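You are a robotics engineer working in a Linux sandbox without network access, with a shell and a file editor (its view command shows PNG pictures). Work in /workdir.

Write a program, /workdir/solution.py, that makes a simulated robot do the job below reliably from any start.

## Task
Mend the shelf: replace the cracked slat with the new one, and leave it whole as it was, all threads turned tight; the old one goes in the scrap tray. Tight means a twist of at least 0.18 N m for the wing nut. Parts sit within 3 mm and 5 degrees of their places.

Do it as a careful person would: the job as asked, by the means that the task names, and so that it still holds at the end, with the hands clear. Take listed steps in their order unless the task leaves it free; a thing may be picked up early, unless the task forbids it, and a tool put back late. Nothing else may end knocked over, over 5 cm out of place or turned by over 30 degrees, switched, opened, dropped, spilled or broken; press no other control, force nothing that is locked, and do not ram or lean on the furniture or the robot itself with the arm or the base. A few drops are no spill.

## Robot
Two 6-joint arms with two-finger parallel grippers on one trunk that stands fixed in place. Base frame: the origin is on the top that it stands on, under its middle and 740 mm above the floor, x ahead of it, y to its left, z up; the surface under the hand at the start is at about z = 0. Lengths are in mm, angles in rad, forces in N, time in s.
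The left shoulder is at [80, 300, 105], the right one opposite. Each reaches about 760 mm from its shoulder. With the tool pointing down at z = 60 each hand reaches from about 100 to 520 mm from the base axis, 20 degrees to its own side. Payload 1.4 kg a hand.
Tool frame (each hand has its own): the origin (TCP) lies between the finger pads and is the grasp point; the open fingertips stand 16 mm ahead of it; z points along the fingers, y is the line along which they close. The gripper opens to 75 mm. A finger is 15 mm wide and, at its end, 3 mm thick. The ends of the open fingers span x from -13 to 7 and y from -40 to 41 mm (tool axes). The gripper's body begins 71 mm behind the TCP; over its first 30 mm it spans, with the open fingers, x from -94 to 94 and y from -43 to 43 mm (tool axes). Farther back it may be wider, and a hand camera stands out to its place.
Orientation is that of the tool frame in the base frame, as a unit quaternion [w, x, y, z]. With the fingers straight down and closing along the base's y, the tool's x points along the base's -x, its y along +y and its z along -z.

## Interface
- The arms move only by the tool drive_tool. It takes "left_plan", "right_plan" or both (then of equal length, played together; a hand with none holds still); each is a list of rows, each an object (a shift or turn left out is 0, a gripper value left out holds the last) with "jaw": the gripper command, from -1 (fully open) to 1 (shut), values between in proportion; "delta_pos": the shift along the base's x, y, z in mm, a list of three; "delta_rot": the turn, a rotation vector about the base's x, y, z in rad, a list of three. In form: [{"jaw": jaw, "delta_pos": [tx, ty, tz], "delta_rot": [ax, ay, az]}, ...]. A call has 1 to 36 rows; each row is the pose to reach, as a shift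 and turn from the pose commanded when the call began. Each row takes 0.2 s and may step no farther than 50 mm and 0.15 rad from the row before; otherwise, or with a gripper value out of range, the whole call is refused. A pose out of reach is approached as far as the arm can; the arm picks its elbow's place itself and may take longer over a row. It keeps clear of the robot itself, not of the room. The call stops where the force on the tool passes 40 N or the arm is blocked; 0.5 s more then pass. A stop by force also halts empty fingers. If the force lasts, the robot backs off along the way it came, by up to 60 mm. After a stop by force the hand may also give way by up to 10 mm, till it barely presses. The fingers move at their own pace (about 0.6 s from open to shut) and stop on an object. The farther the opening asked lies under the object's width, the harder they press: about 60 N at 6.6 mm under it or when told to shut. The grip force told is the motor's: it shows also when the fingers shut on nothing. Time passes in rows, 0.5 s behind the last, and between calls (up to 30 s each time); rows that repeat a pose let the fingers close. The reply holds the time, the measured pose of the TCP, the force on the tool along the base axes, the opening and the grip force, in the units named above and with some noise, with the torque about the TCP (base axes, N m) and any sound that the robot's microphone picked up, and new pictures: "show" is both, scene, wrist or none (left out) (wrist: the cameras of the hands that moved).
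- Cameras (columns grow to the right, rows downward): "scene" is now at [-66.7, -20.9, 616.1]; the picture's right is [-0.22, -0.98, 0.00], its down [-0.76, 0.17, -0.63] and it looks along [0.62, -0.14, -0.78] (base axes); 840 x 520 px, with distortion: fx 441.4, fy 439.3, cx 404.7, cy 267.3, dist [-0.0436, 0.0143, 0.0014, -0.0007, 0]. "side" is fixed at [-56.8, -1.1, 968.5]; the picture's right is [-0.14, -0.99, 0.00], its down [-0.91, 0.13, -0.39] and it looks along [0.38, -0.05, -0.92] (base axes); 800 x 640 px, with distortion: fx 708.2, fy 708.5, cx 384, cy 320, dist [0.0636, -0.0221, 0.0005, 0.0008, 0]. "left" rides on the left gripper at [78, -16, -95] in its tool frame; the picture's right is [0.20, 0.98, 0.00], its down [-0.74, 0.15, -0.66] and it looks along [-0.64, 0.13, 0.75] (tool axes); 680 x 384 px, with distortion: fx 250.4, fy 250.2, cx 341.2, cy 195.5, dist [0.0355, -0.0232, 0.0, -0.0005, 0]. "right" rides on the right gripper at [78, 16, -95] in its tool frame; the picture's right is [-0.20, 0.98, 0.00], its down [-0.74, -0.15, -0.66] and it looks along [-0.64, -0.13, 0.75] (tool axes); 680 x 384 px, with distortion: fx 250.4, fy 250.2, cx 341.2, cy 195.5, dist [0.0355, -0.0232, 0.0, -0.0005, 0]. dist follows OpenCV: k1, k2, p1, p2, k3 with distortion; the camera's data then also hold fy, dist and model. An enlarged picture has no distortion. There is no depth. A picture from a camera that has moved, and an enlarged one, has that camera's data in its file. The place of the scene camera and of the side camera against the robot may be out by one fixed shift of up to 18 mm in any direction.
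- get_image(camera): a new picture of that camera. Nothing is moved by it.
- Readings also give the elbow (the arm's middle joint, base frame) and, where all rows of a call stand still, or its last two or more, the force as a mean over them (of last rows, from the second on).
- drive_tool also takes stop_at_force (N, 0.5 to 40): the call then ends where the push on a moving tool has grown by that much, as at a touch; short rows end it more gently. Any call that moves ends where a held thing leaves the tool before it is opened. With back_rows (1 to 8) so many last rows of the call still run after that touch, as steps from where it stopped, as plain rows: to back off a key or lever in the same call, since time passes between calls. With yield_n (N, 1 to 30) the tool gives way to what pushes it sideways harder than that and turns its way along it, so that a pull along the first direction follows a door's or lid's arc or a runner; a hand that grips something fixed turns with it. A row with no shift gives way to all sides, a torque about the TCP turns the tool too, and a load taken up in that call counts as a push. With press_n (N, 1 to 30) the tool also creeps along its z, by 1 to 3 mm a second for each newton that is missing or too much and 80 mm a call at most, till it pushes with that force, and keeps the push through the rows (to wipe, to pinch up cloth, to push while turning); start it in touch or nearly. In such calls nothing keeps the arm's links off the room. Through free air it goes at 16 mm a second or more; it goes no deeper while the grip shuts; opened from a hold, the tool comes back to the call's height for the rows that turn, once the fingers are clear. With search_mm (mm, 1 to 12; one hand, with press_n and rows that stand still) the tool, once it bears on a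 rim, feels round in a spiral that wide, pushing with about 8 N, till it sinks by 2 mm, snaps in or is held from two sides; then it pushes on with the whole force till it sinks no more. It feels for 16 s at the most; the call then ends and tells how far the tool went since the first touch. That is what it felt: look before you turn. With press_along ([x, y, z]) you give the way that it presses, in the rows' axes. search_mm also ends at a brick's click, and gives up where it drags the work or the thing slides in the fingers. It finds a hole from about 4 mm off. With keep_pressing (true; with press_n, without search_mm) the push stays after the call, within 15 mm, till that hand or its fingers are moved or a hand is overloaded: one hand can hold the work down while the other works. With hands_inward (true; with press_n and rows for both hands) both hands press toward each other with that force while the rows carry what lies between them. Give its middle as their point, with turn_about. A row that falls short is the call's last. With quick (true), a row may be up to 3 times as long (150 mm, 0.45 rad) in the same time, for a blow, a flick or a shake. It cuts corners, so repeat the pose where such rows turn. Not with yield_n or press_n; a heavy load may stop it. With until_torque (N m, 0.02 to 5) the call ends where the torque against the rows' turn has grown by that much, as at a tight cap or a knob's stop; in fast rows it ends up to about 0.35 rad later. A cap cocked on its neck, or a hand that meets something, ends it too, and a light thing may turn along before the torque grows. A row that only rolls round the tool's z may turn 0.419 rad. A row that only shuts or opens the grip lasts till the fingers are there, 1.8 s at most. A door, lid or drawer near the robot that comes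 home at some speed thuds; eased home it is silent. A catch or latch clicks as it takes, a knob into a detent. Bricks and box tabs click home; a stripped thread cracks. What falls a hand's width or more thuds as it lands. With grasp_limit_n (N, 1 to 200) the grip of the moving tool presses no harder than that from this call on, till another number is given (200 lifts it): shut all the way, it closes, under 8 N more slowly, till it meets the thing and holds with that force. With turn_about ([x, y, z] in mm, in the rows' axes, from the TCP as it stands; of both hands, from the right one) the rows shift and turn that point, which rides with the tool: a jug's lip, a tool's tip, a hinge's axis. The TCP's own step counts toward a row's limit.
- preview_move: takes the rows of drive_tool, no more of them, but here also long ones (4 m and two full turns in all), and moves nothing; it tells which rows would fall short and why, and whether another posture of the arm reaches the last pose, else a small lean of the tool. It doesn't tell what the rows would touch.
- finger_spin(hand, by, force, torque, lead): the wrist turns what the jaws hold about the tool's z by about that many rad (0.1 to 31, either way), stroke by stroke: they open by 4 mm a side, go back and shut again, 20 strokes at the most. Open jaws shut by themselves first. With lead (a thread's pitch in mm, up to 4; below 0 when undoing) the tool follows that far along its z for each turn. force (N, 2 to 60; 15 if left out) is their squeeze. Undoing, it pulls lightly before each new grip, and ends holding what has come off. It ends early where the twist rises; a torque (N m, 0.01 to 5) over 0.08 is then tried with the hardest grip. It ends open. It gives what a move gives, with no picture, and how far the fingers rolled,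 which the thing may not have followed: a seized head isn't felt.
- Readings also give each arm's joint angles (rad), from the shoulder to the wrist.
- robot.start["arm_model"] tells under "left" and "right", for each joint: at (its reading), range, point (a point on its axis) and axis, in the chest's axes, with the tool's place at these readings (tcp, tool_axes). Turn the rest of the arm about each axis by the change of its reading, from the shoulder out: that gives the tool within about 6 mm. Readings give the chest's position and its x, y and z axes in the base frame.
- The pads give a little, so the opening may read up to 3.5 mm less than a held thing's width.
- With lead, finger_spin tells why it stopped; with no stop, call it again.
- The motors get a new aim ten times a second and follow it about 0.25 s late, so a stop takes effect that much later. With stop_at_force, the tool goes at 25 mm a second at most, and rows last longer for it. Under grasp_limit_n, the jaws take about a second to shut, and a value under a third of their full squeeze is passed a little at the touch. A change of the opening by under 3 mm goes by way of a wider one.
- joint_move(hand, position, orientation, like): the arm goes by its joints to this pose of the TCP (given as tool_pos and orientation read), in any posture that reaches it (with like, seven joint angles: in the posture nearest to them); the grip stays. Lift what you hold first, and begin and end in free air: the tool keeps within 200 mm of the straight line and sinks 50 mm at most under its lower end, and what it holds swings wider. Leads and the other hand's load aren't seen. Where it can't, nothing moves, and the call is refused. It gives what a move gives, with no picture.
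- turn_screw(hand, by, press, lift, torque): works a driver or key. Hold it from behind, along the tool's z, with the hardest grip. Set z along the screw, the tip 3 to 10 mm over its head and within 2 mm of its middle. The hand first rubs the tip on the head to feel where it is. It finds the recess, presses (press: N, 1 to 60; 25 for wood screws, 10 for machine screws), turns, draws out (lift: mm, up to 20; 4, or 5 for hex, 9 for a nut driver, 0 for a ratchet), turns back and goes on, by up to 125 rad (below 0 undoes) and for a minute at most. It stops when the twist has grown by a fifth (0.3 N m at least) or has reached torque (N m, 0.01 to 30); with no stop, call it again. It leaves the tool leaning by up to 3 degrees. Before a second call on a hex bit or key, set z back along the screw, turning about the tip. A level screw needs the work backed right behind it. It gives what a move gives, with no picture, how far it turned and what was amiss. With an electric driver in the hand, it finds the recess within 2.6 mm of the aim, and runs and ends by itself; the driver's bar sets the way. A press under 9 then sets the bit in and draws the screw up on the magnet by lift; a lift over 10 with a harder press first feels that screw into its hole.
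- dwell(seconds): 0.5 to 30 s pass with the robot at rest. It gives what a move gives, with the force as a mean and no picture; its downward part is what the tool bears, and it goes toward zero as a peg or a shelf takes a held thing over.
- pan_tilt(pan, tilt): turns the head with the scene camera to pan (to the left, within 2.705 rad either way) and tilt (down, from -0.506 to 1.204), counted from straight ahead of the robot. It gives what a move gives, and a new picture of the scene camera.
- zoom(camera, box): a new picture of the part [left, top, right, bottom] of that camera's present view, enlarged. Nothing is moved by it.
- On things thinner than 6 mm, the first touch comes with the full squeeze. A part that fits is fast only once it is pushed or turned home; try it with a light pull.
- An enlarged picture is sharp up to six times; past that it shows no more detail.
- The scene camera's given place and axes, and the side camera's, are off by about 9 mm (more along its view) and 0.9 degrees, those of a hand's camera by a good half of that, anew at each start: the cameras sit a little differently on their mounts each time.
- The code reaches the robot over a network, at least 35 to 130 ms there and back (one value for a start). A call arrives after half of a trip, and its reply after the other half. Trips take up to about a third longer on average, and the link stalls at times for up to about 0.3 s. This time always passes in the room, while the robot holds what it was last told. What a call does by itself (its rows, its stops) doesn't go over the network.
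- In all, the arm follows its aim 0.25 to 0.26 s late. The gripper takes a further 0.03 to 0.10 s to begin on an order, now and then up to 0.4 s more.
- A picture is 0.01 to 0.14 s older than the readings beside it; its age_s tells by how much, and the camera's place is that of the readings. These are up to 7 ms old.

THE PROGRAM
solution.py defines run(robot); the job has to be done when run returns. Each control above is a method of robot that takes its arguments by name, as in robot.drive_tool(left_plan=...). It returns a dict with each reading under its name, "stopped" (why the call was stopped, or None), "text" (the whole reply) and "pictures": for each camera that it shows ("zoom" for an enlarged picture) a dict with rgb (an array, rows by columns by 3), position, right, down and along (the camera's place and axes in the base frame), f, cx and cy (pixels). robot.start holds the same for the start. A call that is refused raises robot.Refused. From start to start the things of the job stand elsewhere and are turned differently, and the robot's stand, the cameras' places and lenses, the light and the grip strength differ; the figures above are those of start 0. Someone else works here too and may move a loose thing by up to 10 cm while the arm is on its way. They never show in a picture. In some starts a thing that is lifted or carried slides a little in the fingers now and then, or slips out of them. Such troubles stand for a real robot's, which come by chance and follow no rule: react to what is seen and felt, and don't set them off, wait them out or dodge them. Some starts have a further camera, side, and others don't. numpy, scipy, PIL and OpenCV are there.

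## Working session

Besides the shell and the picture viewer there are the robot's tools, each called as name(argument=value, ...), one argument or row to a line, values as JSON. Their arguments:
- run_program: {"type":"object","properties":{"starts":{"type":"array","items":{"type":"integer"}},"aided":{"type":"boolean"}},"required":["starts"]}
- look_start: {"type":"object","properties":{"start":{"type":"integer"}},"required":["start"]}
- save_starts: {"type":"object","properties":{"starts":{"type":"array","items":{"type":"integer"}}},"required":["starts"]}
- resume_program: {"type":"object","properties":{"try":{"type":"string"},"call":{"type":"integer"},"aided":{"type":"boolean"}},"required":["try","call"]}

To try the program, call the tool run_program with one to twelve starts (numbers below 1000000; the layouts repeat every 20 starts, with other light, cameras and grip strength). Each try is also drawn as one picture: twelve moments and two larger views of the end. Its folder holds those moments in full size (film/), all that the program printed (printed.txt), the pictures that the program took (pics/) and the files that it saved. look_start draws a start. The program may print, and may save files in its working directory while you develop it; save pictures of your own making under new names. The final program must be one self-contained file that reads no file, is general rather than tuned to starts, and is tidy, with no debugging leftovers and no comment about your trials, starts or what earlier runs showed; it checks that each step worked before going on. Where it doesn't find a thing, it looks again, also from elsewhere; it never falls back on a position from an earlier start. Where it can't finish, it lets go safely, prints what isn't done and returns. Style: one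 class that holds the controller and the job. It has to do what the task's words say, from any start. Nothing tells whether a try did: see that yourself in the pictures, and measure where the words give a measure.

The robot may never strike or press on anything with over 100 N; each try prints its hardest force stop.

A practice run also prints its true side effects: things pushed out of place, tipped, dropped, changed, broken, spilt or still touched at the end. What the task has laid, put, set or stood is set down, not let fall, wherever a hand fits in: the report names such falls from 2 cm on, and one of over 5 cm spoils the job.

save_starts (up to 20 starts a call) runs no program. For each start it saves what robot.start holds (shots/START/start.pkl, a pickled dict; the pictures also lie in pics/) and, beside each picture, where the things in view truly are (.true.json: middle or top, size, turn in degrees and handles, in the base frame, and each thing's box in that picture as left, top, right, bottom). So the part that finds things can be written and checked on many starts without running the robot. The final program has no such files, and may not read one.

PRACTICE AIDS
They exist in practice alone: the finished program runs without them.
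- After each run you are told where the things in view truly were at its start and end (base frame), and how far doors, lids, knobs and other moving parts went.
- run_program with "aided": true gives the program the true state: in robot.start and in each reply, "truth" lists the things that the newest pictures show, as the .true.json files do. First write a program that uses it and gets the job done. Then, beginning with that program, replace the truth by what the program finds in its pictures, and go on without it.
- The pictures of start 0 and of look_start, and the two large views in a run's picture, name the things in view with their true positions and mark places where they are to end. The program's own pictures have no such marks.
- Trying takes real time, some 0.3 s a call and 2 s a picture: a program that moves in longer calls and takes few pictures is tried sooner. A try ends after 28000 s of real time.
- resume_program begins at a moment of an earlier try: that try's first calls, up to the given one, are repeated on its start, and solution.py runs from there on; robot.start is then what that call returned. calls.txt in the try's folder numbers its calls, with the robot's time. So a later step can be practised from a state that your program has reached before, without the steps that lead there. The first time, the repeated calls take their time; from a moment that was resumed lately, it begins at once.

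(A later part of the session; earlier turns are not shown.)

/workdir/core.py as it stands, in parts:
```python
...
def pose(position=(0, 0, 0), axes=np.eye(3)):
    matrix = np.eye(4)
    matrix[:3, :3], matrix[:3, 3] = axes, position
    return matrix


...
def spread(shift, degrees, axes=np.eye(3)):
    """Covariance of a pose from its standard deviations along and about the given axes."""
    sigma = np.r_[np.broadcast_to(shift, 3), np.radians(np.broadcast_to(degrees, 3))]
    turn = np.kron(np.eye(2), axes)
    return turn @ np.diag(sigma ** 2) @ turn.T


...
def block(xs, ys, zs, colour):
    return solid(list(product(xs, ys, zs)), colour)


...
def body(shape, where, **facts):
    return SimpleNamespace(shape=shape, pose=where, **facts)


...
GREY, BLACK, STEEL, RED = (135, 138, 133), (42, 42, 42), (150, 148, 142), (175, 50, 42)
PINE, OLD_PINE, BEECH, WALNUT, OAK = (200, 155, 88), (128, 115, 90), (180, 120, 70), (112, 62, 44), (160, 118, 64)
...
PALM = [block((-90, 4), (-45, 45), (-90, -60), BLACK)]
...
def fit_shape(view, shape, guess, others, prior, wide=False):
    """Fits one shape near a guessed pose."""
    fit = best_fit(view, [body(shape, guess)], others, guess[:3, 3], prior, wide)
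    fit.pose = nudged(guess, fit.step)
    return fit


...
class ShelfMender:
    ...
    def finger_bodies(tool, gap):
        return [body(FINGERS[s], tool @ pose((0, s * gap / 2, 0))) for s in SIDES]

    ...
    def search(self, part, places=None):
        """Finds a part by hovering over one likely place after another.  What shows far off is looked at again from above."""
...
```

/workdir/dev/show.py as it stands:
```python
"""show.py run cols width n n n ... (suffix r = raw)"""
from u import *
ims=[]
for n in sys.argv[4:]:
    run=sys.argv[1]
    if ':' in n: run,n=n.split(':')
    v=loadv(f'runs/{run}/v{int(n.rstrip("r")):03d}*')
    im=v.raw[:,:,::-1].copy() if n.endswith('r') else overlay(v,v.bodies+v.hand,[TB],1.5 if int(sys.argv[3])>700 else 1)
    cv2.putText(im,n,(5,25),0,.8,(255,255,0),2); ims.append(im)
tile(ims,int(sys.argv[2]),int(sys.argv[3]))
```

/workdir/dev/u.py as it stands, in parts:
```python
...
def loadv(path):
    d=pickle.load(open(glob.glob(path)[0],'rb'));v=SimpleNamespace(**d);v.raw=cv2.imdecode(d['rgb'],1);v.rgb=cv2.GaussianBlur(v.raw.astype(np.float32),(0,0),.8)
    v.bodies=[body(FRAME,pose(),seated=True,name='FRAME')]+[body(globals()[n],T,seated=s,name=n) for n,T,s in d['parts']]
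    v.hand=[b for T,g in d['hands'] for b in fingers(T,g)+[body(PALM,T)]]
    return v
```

```bash
cd /workdir && grep -h -B4 "not where it was" runs/014_start49/log.txt runs/014_start56/log.txt runs/014_start41/log.txt | cut -c1-200; grep -B8 "turned in the fingers" runs/014_start48/log.txt | cut -c1-200
```

```text
569 1413s    < reach None [ 1.6 -0.3  1.2 -0.4 -0.4  0.2]
570 1416s    < ease None [ 2.3 -0.3  1.1 -0.2 -0.4 -0.2] gap 37.7 F [-0.6  1.   0.3] Tz -0.03
571 1416s     look v178 l x1.0 True 0.54/218 [-0.2 -0.7 -0.2  0.1 -0.  -0.1]
572 1416s     fit v179 collar False 0.00/0 0.00/0 [-137.4 224.4 0.0 y0.1 t0.7] true [-81. 211.   0.] y0 t0
572 1416s   !! SETBACK in pick the collar is not where it was
--
506 1280s    < reach None [ 0.5 -0.1 -0.2  0.1 -0.3 -0.2]
507 1284s    < ease None [ 0.5  0.3  1.7 -0.1 -0.2 -0.2] gap 38.0 F [0.4 0.8 0.3] Tz -0.01
508 1284s     look v151 l x1.0 True 0.58/238 [ 0.1  0.1 -0.3  0.1 -0.1  0. ]
509 1284s     fit v152 collar False 0.00/0 0.00/0 [-60.8 248.9 0.5 y-0.1 t0.5] true [ -6. 234.   0.] y0 t0
509 1284s   !! SETBACK in pick the collar is not where it was
--
300 791s    < reach None [ 0.6  1.3 -0.1  0.2 -0.1 -0.2]
301 795s    < ease None [ 0.8  1.2  1.7  0.4 -0.3  0.1] gap 38.6 F [-0.6 -1.4  0.9] Tz -0.01
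302 795s     look v87 r x2.0 True 0.58/495 [ 0.3  1.  -0.3 -0.1  0.   0.2]
303 795s     fit v88 collar False 0.44/54 0.48/56 [-94.5 0.6 46.1 y0.0 t0.0] true [-93.  -1.  46.] y0 t0
303 795s   !! SETBACK in pick the collar is not where it was
--
406 1037s    < reach None [-0.6 -0.5  1.2 -0.3 -0.2 -0.1]
407 1041s    < ease None [ 0.6  1.   1.6 -0.1 -0.1  0. ] gap 58.8 F [-5.6  4.1  0. ] Tz 0.04
408 1041s     look v126 l x1.0 True 0.52/474 [ 0.2 -0.1  0.3  0.  -0.1  0. ]
408 1041s     fit v126 cracked slat False 0.38/19 0.41/21 [0.1 -32.8 20.0 y0.0 t0.0] true [  1. -33.  20.] y0 t0
408 1041s   !! SETBACK in pick the cracked slat is not where it was
--
415 1066s     on_table 0.98 [6.0 376.0 0.0 y0.0 t0.0]
415 1066s   > pick cracked slat
417 1075s     look v129 l x1.0 True 0.67/506 [ 0.1  0.   0.4  0.1 -0.1 -0.1]
417 1075s     fit v129 cracked slat False 0.04/1 0.37/21 [2.0 -22.8 29.9 y-1.8 t5.8] true [  1. -33.  20.] y0 t0
417 1075s   !! SETBACK in pick the cracked slat is not where it was
--
501 1388s     on_table 0.98 [6.0 380.0 0.0 y0.0 t0.0]
501 1388s   > pick cracked slat
503 1397s     look v163 l x1.0 True 0.59/520 [-0.1 -0.1  0.3  0.   0.   0. ]
503 1397s     fit v163 cracked slat False 0.44/17 0.20/23 [-8.8 -26.7 29.7 y-1.0 t0.9] true [ -8. -28.  31.] y-1 t0
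503 1397s   !! SETBACK in pick the cracked slat is not where it was
--
514 1440s    < reach None [-0.1 -0.4  1.  -0.  -0.  -0.1]
515 1444s    < ease None [ 0.1 -0.6  0.3 -0.   0.   0.1] gap 59.0 F [ 1.1 -1.   0.3] Tz 0.02
516 1444s     look v168 l x1.0 True 0.57/457 [-0.1 -0.2  0.3 -0.2 -0.  -0. ]
516 1444s     fit v168 cracked slat False 0.35/23 0.34/34 [-8.2 -28.4 30.5 y-0.4 t0.5] true [ -8. -28.  31.] y-1 t0
516 1444s   !! SETBACK in pick the cracked slat is not where it was
434 1087s    < grasp None [-193.8 -242.6 -0.8 y7.7 t0.3] true [-195. -243.    0.] y8 t0 gap 42.8 F [-0.4 -0.4  0. ] Tz 0.03
435 1090s     < ease None [-2.3 -2.3 -2.3 -0.6  0.4  0.2][-196.1 -245.4 10.9 y7.8 t0.7] true [-197. -246.   11.] y8 t1 gap 42.8 F [-0.2 -0.2 -1.1] Tz 0.00
436 1090s      look v136 r x1.0 True 0.62/319 [ 0.3 -0.3  0.1  0.  -0.  -0.1]
436 1090s    < lifts True [-195.8 -245.7 11.0 y7.8 t0.7] true [-197. -246.   11.] y8 t1 gap 42.8 F [-0.2 -0.2 -1.1] Tz 0.00
436 1090s   > place right
438 1094s      look v137 r x1.0 True 0.69/380 [ 0.2  0.8  0.5  0.1 -0.2  0.1]
438 1094s      fit v137 slat True 0.91/79 0.91/81 0.89/79 [-186.5 -242.5 77.1 y7.8 t31.9] true [-192. -243.   23.] y8 t31
438 1094s    < hoist None [-186.5 -242.5 77.1 y7.8 t31.9] true [-192. -243.   23.] y8 t31 gap 42.8 F [-0.9  0.4 -7.9] Tz 0.05
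438 1094s   !! SETBACK in place the slat has turned in the fingers
```

```bash
cd /workdir && python3 dev/shares.py 014 2>&1 | tail -30; cat dev/shares.py
```

```text
fit batten 200 [0.5  0.6  0.74 0.81] low: [(0.42, 'F', '014_start51', '164'), (0.44, 'T', '014_start49', '123'), (0.5, 'T', '014_start49', '118')] far: []
fit batten table 72 [0.78 0.81 0.85 0.97] low: [(0.77, 'T', '014_start54', '143'), (0.78, 'T', '014_start54', '125'), (0.79, 'T', '014_start49', '146')] far: []
fit collar 214 [0.6  0.7  0.87 0.94] low: [(0.48, 'F', '014_start41', '88'), (0.56, 'T', '014_start51', '105'), (0.6, 'T', '014_start51', '190')] far: []
fit collar table 76 [0.73 0.8  0.89 0.93] low: [(0.68, 'T', '014_start59', '155'), (0.75, 'T', '014_start65', '136'), (0.76, 'T', '014_start54', '178')] far: [(0.0, 'F', 57), (0.0, 'F', 56)]
fit cracked slat 85 [0.34 0.44 0.68 0.79] low: [(0.29, 'F', '014_start51', '136'), (0.35, 'F', '014_start41', '168'), (0.35, 'F', '014_start59', '112')] far: [(0.37, 'F', 10)]
fit cracked slat table 6 [0.8  0.8  0.82 0.87] low: [(0.8, 'T', '014_start65', '100'), (0.81, 'T', '014_start65', '98'), (0.86, 'T', '014_start62', '99')] far: []
fit slat 57 [0.38 0.72 0.81 0.84] low: [(0.29, 'F', '014_start49', '143'), (0.45, 'T', '014_start49', '142'), (0.65, 'T', '014_start49', '144')] far: []
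fit slat table 27 [0.8  0.8  0.86 0.89] low: [(0.8, 'T', '014_start56', '129'), (0.8, 'T', '014_start48', '135'), (0.81, 'T', '014_start51', '143')] far: []
fit wing nut 124 [0.64 0.76 0.88 0.92] low: [(0.56, 'F', '014_start56', '36'), (0.62, 'F', '014_start56', '34'), (0.72, 'T', '014_start58', '36')] far: []
fit wing nut table 72 [0.73 0.78 0.81 0.85] low: [(0.72, 'T', '014_start48', '261'), (0.74, 'T', '014_start59', '199'), (0.77, 'T', '014_start56', '187')] far: []
nut  1357 [0.81 0.86 0.9  0.93] low: [(0.73, 'T', '014_start48', '20'), (0.74, 'T', '014_start51', '90'), (0.76, 'T', '014_start51', '91')] far: []
import re,sys,glob,numpy as np,collections
D=collections.defaultdict(list)
for pat in sys.argv[1:]:
  for log in sorted(glob.glob(f'runs/{pat}*/log.txt')):
    if '011_start9' in log: continue
    for l in open(log):
        m=re.search(r'(fit|nut) v(\d+) (.*?) ?(True|False) ((?:[\d.]+/\d+ )+)\[(\S+) (\S+) (\S+) y(\S+) t(\S+)\] true \[(.*)\]',l)
        if not m: continue
        sh=max(float(x.split('/')[0]) for x in m[5].split())
        t=np.array(m[11].split(),float); e=np.array([m[6],m[7],m[8]],float)-t
        D[m[1]+' '+m[3]+(' table' if t[2]<3 else '')].append((sh,m[4],np.linalg.norm(e[:2]),log[5:-8],m[2]))
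for k,v in sorted(D.items()):
    good=sorted(x for x in v if x[2]<8)
    print(k,len(v),np.percentile([x[0] for x in good],[1,5,25,50]).round(2),'low:',[(x[0],x[1][0],x[3],x[4]) for x in good[:3]],'far:',[(x[0],x[1][0],int(x[2])) for x in v if x[2]>=8][:12])
```

```bash
cd /workdir && python3 dev/show.py 014_start41 2 680 126r 126 163r 163 168r 168
```

```text
(no output)
```

View /workdir/dev/t.png

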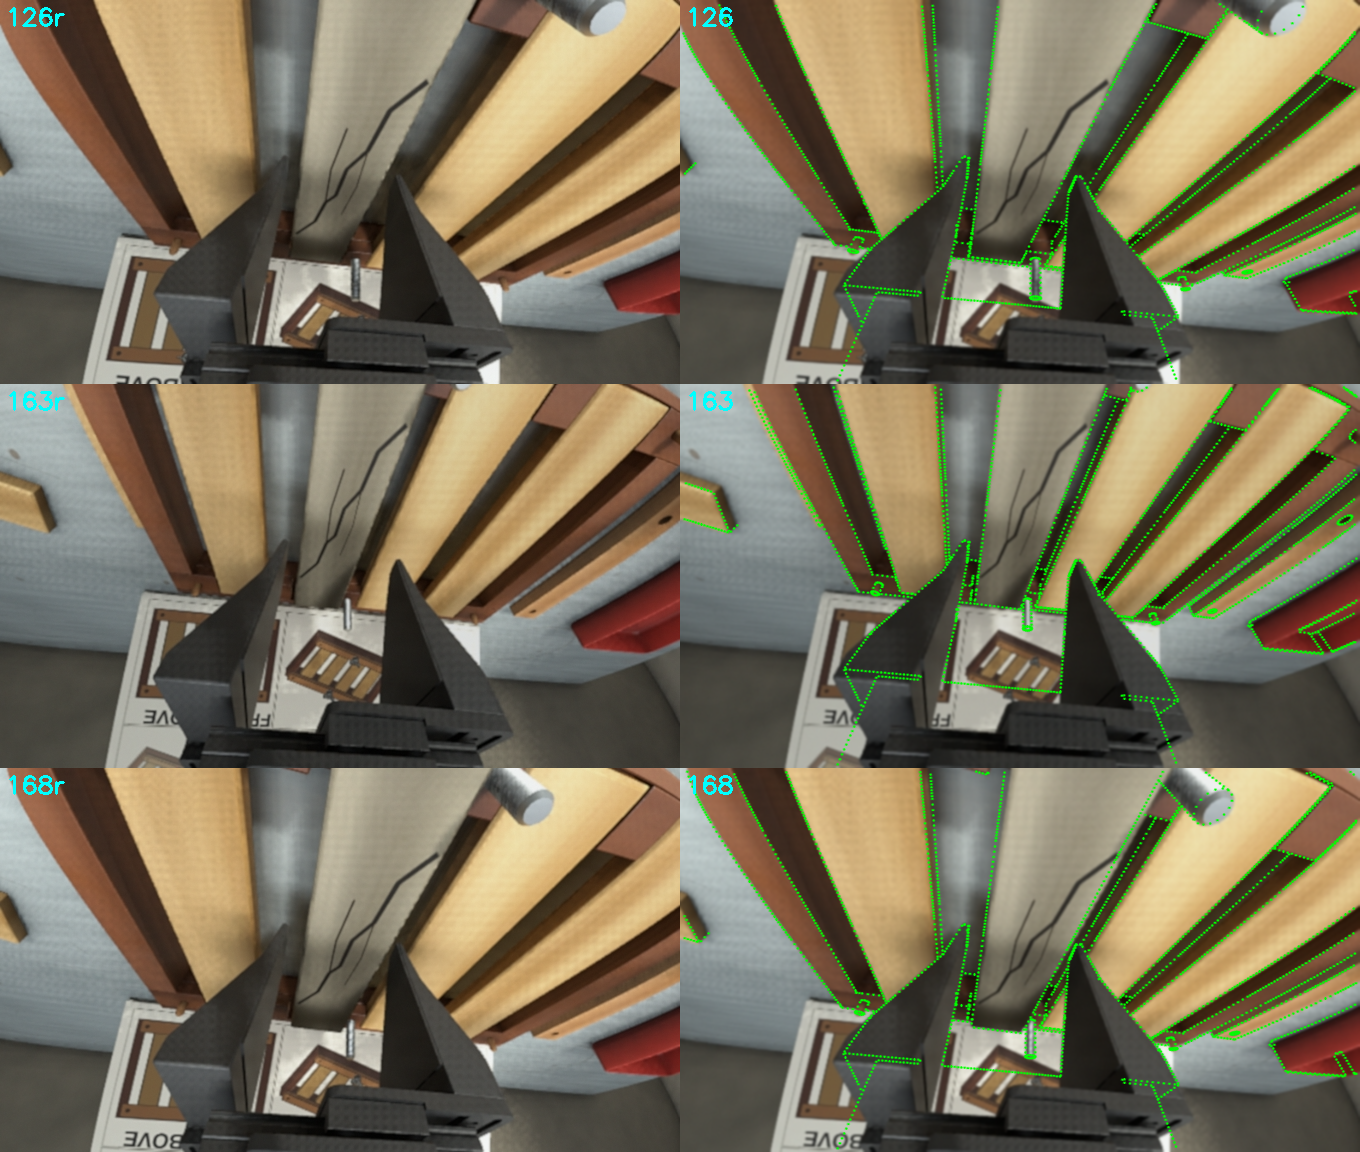

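```bash
cd /workdir && cat dev/e18.py; cat dev/e45.py; cat dev/ed.py
```

```text
from u import *
class R:
    def __init__(s,st): s.start=st
def mk(s):
    st=pickle.load(open(f'shots/{s}/start.pkl','rb'))
    m=ShelfMender(R(st)); m.find_shelf()
    T=sum([json.load(open(f))['things'] for f in glob.glob(f'shots/{s}/pics/*s[ci]*.true.json')],[])
    F=np.array([t for t in T if t['name']=='shelf frame'][0]['centre'])*(1,1,0)
    return m,st,T,F
if __name__=='__main__':
  for s in range(20):
    m,st,T,F=mk(s); t0=time.time()
    v=view_of(st['pictures']['scene']); v.pose=m.head@v.pose
    out=f'{s} base err {(inv(m.base)[:2,3]-F[:2]).round()} '
    for name in ('slat','scrap tray'):
        p=new_part(name,(0,0,0)); sc,g=m.on_table(v,p,((-30,0),(320,560)))
        t=[t for t in T if t['name']==name and (name!='slat' or t['centre'][2]<10)]
        out+=f'| {name} {sc:.2f} '+(f"{(g[:2,3]-(t[0].get('centre',t[0].get('top'))-F)[:2]).round()} {wrap(np.degrees(yaw_of(g))-t[0]['yaw']-90,180):.0f}" if t else str(g[:2,3]))
    print(out,'%.1fs'%(time.time()-t0),[ (a.rest[:2,3].round(),round(m.room(a,a.rest),2)) for a in m.arms])
from e32 import *
m,v=state('011_start6',149,6); p=m.parts[v.tag]; m.look=lambda *a:v; print(p.pose[:3,3])
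print(m.locate(m.arms[0],p,spread((1,1,.2),(.2,.2,1)),loose=True),p.pose[:3,3])
for n in (133,134,135):
    m,v=state('013_start42',n,2); p=m.parts[v.tag]; m.look=lambda *a:v; p.pose=pose((-93.5,0.5,32.5))
    print(m.locate(m.arms[0],p,spread((1.5,1.5,.6),(.4,.4,1.5))),p.pose[:3,3],np.degrees(tilt_of(p.pose)))
def sub(p, a, b):
    p='/workdir/src/'+p if '/' not in p else p
    s=open(p).read(); assert s.count(a)==1,(p,a,s.count(a)); open(p,'w').write(s.replace(a,b))
def span(p, a, b, new):
    p='/workdir/src/'+p if '/' not in p else p
    s=open(p).read(); i=s.index(a); j=s.index(b,i) if b else len(s); open(p,'w').write(s[:i]+new+s[j:])
A,B,C,D,E,F='a_geom.py b_ctrl.py c_look.py d_handle.py e_nut.py f_job.py'.split()
```

```bash
cd /workdir && cat dev/u.py; cat > dev/e50.py <<'EOF'
"""shade under the frame: effect on shares of the cracked slat"""
from u import *
import re,sys
def views(pat,name):
    for log in sorted(glob.glob(f'runs/{pat}*/log.txt')):
        for l in open(log):
            m=re.search(r'fit v(\d+) '+name+r' (True|False) ((?:[\d.]+/\d+ )+)\[(\S+) (\S+) (\S+) y(\S+) t(\S+)\] true \[(.*)\]',l)
            if m and norm(np.array([m[4],m[5],m[6]],float)-np.array(m[9].split(),float))<6: yield log[5:-8],int(m[1])
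def tab(k): return [block((-900, 900), (-900, 900), (-10, 0), GREY)]+([block((-80,80),(-140,140),(-1,0.02),np.multiply(GREY,k))] if k<1 else [])
if __name__=='__main__':
  name=sys.argv[1]; R=[]
  opts=[(1,OLD_PINE),(0.6,OLD_PINE),(0.4,OLD_PINE),(0.6,(145,135,110)),(0.4,(145,135,110)),(0.25,(145,135,110))]
  for run,n in list(views('013',name))+list(views('014',name)):
    v=loadv(f'runs/{run}/v{n:03d}*'); p=v.bodies[1+v.tag]
    hands=[b for T,g in v.hands for b in ShelfMender.finger_bodies(T,g)+[body(PALM,T)]]
    row=[]
    for k,c in opts:
        oth=[b for b in v.bodies if b is not p]+[body(tab(k),pose())]+hands
        sh=[block((-103.5, 103.5), (-22, 22), (0, 12), c)] if name=='cracked slat' else p.shape
        f=fit_shape(v,sh,p.pose,oth,spread((1,1,.3),(.2,.2,1))); row+=[f.share,f.count]
    R.append(row)
    if min(row[::2])<0.55: print(run,n,p.pose[:3,3].round(),' '.join('%.2f/%d'%(a,b) for a,b in zip(row[::2],row[1::2])))
  print(np.percentile(R,[0,2,10,50],axis=0).round(2))
EOF
time python3 dev/e50.py "cracked slat"
```

```text
import sys,pickle,time,json,glob,os
sys.path.insert(0,'/workdir')
from core import *
np.set_printoptions(suppress=True,precision=2,linewidth=170)
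def toolpose(r,h):
    q=r[h+'_orientation'];return pose(r[h+'_tool_pos'],Rotation.from_quat([*q[1:],q[0]]).as_matrix())
def fingers(T,gap): return [body(FINGERS[s],T@pose((0,s*gap/2,0))) for s in SIDES]
def shelf():
    B=[body(FRAME,pose())]+[body(OLD_SLAT if y==-33 else SLAT,pose((0,y,20))) for y in SLAT_YS]
    for s in SIDES: B+=[body(BATTEN,pose((s*94,0,32))),body(COLLAR,pose((s*94,0,46))),body(NUT,pose((s*94,0,54)))]
    return B
TB=body(TABLE,pose())
def overlay(v,subj,others,sc=1,spacing=4,gamma=1):
    im=cv2.resize((255*(v.rgb[:,:,::-1]/255)**gamma).astype(np.uint8),None,fx=sc,fy=sc,interpolation=cv2.INTER_CUBIC)
    P,_,_=visible_edges(v,subj,others,spacing)
    for u in (project(v,P)+.5)*sc-.5: cv2.circle(im,(int(round(u[0]*16)),int(round(u[1]*16))),10,(0,255,0),-1,cv2.LINE_AA,4)
    return im
def tile(ims,cols,w,out='/workdir/dev/t.png'):
    ims=[cv2.resize(i,(w,int(i.shape[0]*w/i.shape[1])),interpolation=cv2.INTER_AREA) for i in ims]
    H=max(i.shape[0] for i in ims);ims=[np.pad(i,((0,H-i.shape[0]),(0,0),(0,0))) for i in ims]
    while len(ims)%cols: ims.append(ims[0]*0)
    cv2.imwrite(out,np.vstack([np.hstack(ims[i:i+cols]) for i in range(0,len(ims),cols)]))
def loadpic(path):
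    p=json.load(open(path[:-4]+'.json')); p={k:(np.array(v,float) if isinstance(v,list) else v) for k,v in p.items()}
    p['rgb']=cv2.imread(path)[:,:,::-1].copy(); return p
def loadv(path):
    d=pickle.load(open(glob.glob(path)[0],'rb'));v=SimpleNamespace(**d);v.raw=cv2.imdecode(d['rgb'],1);v.rgb=cv2.GaussianBlur(v.raw.astype(np.float32),(0,0),.8)
    v.bodies=[body(FRAME,pose(),seated=True,name='FRAME')]+[body(globals()[n],T,seated=s,name=n) for n,T,s in d['parts']]
    v.hand=[b for T,g in d['hands'] for b in fingers(T,g)+[body(PALM,T)]]
    return v
013_start40 87 [ -0. -33.  20.] 0.66/37 0.67/39 0.45/22 0.53/24 0.47/23 0.37/22
013_start40 88 [ -0. -33.  20.] 0.45/33 0.43/28 0.42/33 0.42/28 0.46/40 0.45/43
013_start40 90 [ -1. -32.  88.] 0.36/27 0.36/27 0.41/34 0.42/32 0.47/38 0.54/39
013_start42 98 [  0. -33.  20.] 0.82/77 0.83/80 0.69/44 0.74/59 0.61/53 0.51/52
013_start44 93 [ -0. -33.  20.] 0.84/61 0.84/69 0.63/43 0.73/45 0.63/43 0.51/40
013_start44 94 [ -0. -33.  20.] 0.70/68 0.63/62 0.51/45 0.58/47 0.51/46 0.51/50
013_start44 96 [ -1. -32.  75.] 0.72/79 0.62/63 0.52/58 0.57/56 0.52/56 0.44/54
013_start45 97 [ -0. -33.  20.] 0.71/55 0.73/58 0.56/40 0.67/45 0.57/41 0.54/42
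013_start45 98 [ -0. -33.  20.] 0.64/64 0.61/57 0.45/36 0.54/40 0.42/42 0.41/41
013_start45 101 [-116.  225.   81.] 0.53/52 0.53/52 0.53/52 0.55/54 0.55/54 0.55/54
013_start45 106 [-119.  230.   77.] 0.66/68 0.66/68 0.66/68 0.51/66 0.51/66 0.51/66
013_start46 100 [  0. -33.  20.] 0.66/47 0.65/50 0.61/52 0.68/51 0.63/54 0.55/54
013_start46 102 [  0. -32.  82.] 0.69/68 0.67/66 0.59/58 0.64/51 0.56/49 0.54/50
013_start47 115 [  0. -33.  20.] 0.70/45 0.71/44 0.63/38 0.74/41 0.61/36 0.54/37
013_start50 98 [ -2. -30.  87.] 0.66/60 0.59/50 0.50/47 0.51/38 0.45/40 0.40/42
013_start53 125 [  0. -33.  20.] 0.82/53 0.89/64 0.63/40 0.76/43 0.60/37 0.52/36
013_start53 128 [  0. -32.  88.] 0.53/50 0.53/50 0.62/59 0.55/51 0.59/54 0.62/54
013_start54 137 [  0. -33.  20.] 0.73/47 0.74/52 0.54/34 0.61/37 0.55/35 0.45/33
013_start54 138 [ -0. -33.  20.] 0.65/41 0.65/43 0.56/41 0.64/39 0.59/46 0.53/48
013_start55 94 [ -0. -33.  20.] 0.60/41 0.63/46 0.55/40 0.60/40 0.54/40 0.51/41
013_start55 95 [ -0. -33.  20.] 0.57/46 0.60/53 0.55/51 0.60/50 0.55/52 0.51/52
013_start57 122 [  0. -33.  20.] 0.70/50 0.69/56 0.52/35 0.59/36 0.51/34 0.46/35
013_start57 125 [ -1. -34.  86.] 0.55/51 0.55/51 0.53/54 0.58/43 0.66/56 0.76/65
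013_start58 128 [ -0. -33.  20.] 0.74/48 0.78/58 0.57/36 0.65/37 0.59/35 0.48/34
014_start41 126 [  0. -33.  20.] 0.37/18 0.55/52 0.56/60 0.51/56 0.59/66 0.65/68
014_start41 163 [ -9. -27.  30.] 0.43/14 0.64/43 0.76/60 0.76/56 0.88/71 0.91/72
014_start41 167 [ -8. -28.  30.] 0.50/21 0.63/39 0.71/52 0.75/51 0.83/63 0.85/65
014_start41 168 [ -8. -28.  30.] 0.39/25 0.43/41 0.58/65 0.45/42 0.59/62 0.71/69
014_start43 120 [  0. -33.  20.] 0.91/62 0.80/48 0.53/25 0.66/26 0.59/29 0.48/30
014_start43 121 [  0. -33.  20.] 0.58/44 0.55/38 0.59/51 0.63/48 0.60/53 0.58/54
014_start43 123 [ -2. -32.  85.] 0.51/44 0.63/55 0.67/60 0.64/56 0.66/55 0.69/55
014_start48 125 [ -0. -33.  20.] 0.70/45 0.71/48 0.51/30 0.66/37 0.49/30 0.39/28
014_start48 126 [ -0. -33.  20.] 0.65/57 0.67/55 0.53/44 0.61/44 0.50/43 0.44/41
014_start48 128 [ -0. -31.  79.] 0.72/70 0.69/68 0.64/60 0.68/52 0.61/50 0.54/51
014_start49 130 [ -0. -33.  20.] 0.57/53 0.54/44 0.66/80 0.68/76 0.76/99 0.81/108
014_start49 132 [ -1. -33.  82.] 0.59/47 0.53/39 0.57/47 0.45/36 0.44/34 0.44/34
014_start51 133 [ -0. -33.  20.] 0.74/61 0.58/40 0.46/32 0.56/33 0.52/42 0.48/40
014_start51 134 [ -0. -33.  20.] 0.47/42 0.50/49 0.45/43 0.50/47 0.43/41 0.45/46
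014_start51 136 [ -1. -30.  83.] 0.23/32 0.18/23 0.27/29 0.20/26 0.23/28 0.28/25
014_start52 109 [  0. -33.  20.] 0.88/60 0.75/44 0.57/31 0.69/31 0.53/27 0.42/27
014_start54 126 [  0. -33.  20.] 0.73/47 0.72/46 0.59/37 0.73/41 0.61/38 0.47/34
014_start54 127 [ -0. -33.  20.] 0.57/41 0.56/43 0.51/40 0.59/39 0.51/43 0.50/48
014_start56 119 [  0. -33.  20.] 0.71/47 0.78/56 0.55/35 0.63/37 0.54/33 0.50/36
014_start58 127 [ -0. -33.  20.] 0.72/48 0.76/55 0.59/37 0.68/38 0.56/33 0.44/30
014_start58 130 [ -4. -31.  86.] 0.60/57 0.54/48 0.49/47 0.56/45 0.51/45 0.44/45
014_start59 109 [ -0. -33.  20.] 0.86/60 0.84/51 0.67/36 0.78/37 0.66/35 0.52/32
014_start59 112 [ -1. -30.  85.] 0.33/33 0.28/33 0.17/15 0.24/32 0.23/23 0.28/26
014_start62 95 [ -0. -33.  20.] 0.70/73 0.61/58 0.46/35 0.54/42 0.41/39 0.42/42
014_start62 97 [ -4. -33.  76.] 0.67/62 0.73/69 0.51/50 0.68/56 0.62/53 0.56/53
014_start62 98 [-139.  225.   82.] 0.55/53 0.55/53 0.55/53 0.53/56 0.53/56 0.53/56
[[ 0.23 14.    0.18 23.    0.17 15.    0.2  24.    0.23 23.    0.28 22.  ]
 [ 0.38 23.2   0.43 34.2   0.43 29.4   0.43 29.2   0.42 28.4   0.4  27.4 ]
 [ 0.57 41.    0.56 44.    0.53 37.    0.56 38.    0.52 39.    0.47 40.  ]
 [ 0.82 71.    0.8  71.    0.76 72.    0.8  71.    0.8  71.    0.81 71.  ]]
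real	0m30.691s
user	0m30.141s
sys	0m0.240s
```

```bash
cd /workdir && python3 dev/show.py 014_start51 2 680 136r 136 134r 134 && cp dev/t.png dev/t1.png && python3 dev/show.py 013_start40 2 680 88r 88 90r 90 && python3 -c "
import cv2,numpy as np
cv2.imwrite('dev/t.png',np.vstack([cv2.imread('dev/t1.png'),cv2.imread('dev/t.png')]))"
```

```text
(no output)
```

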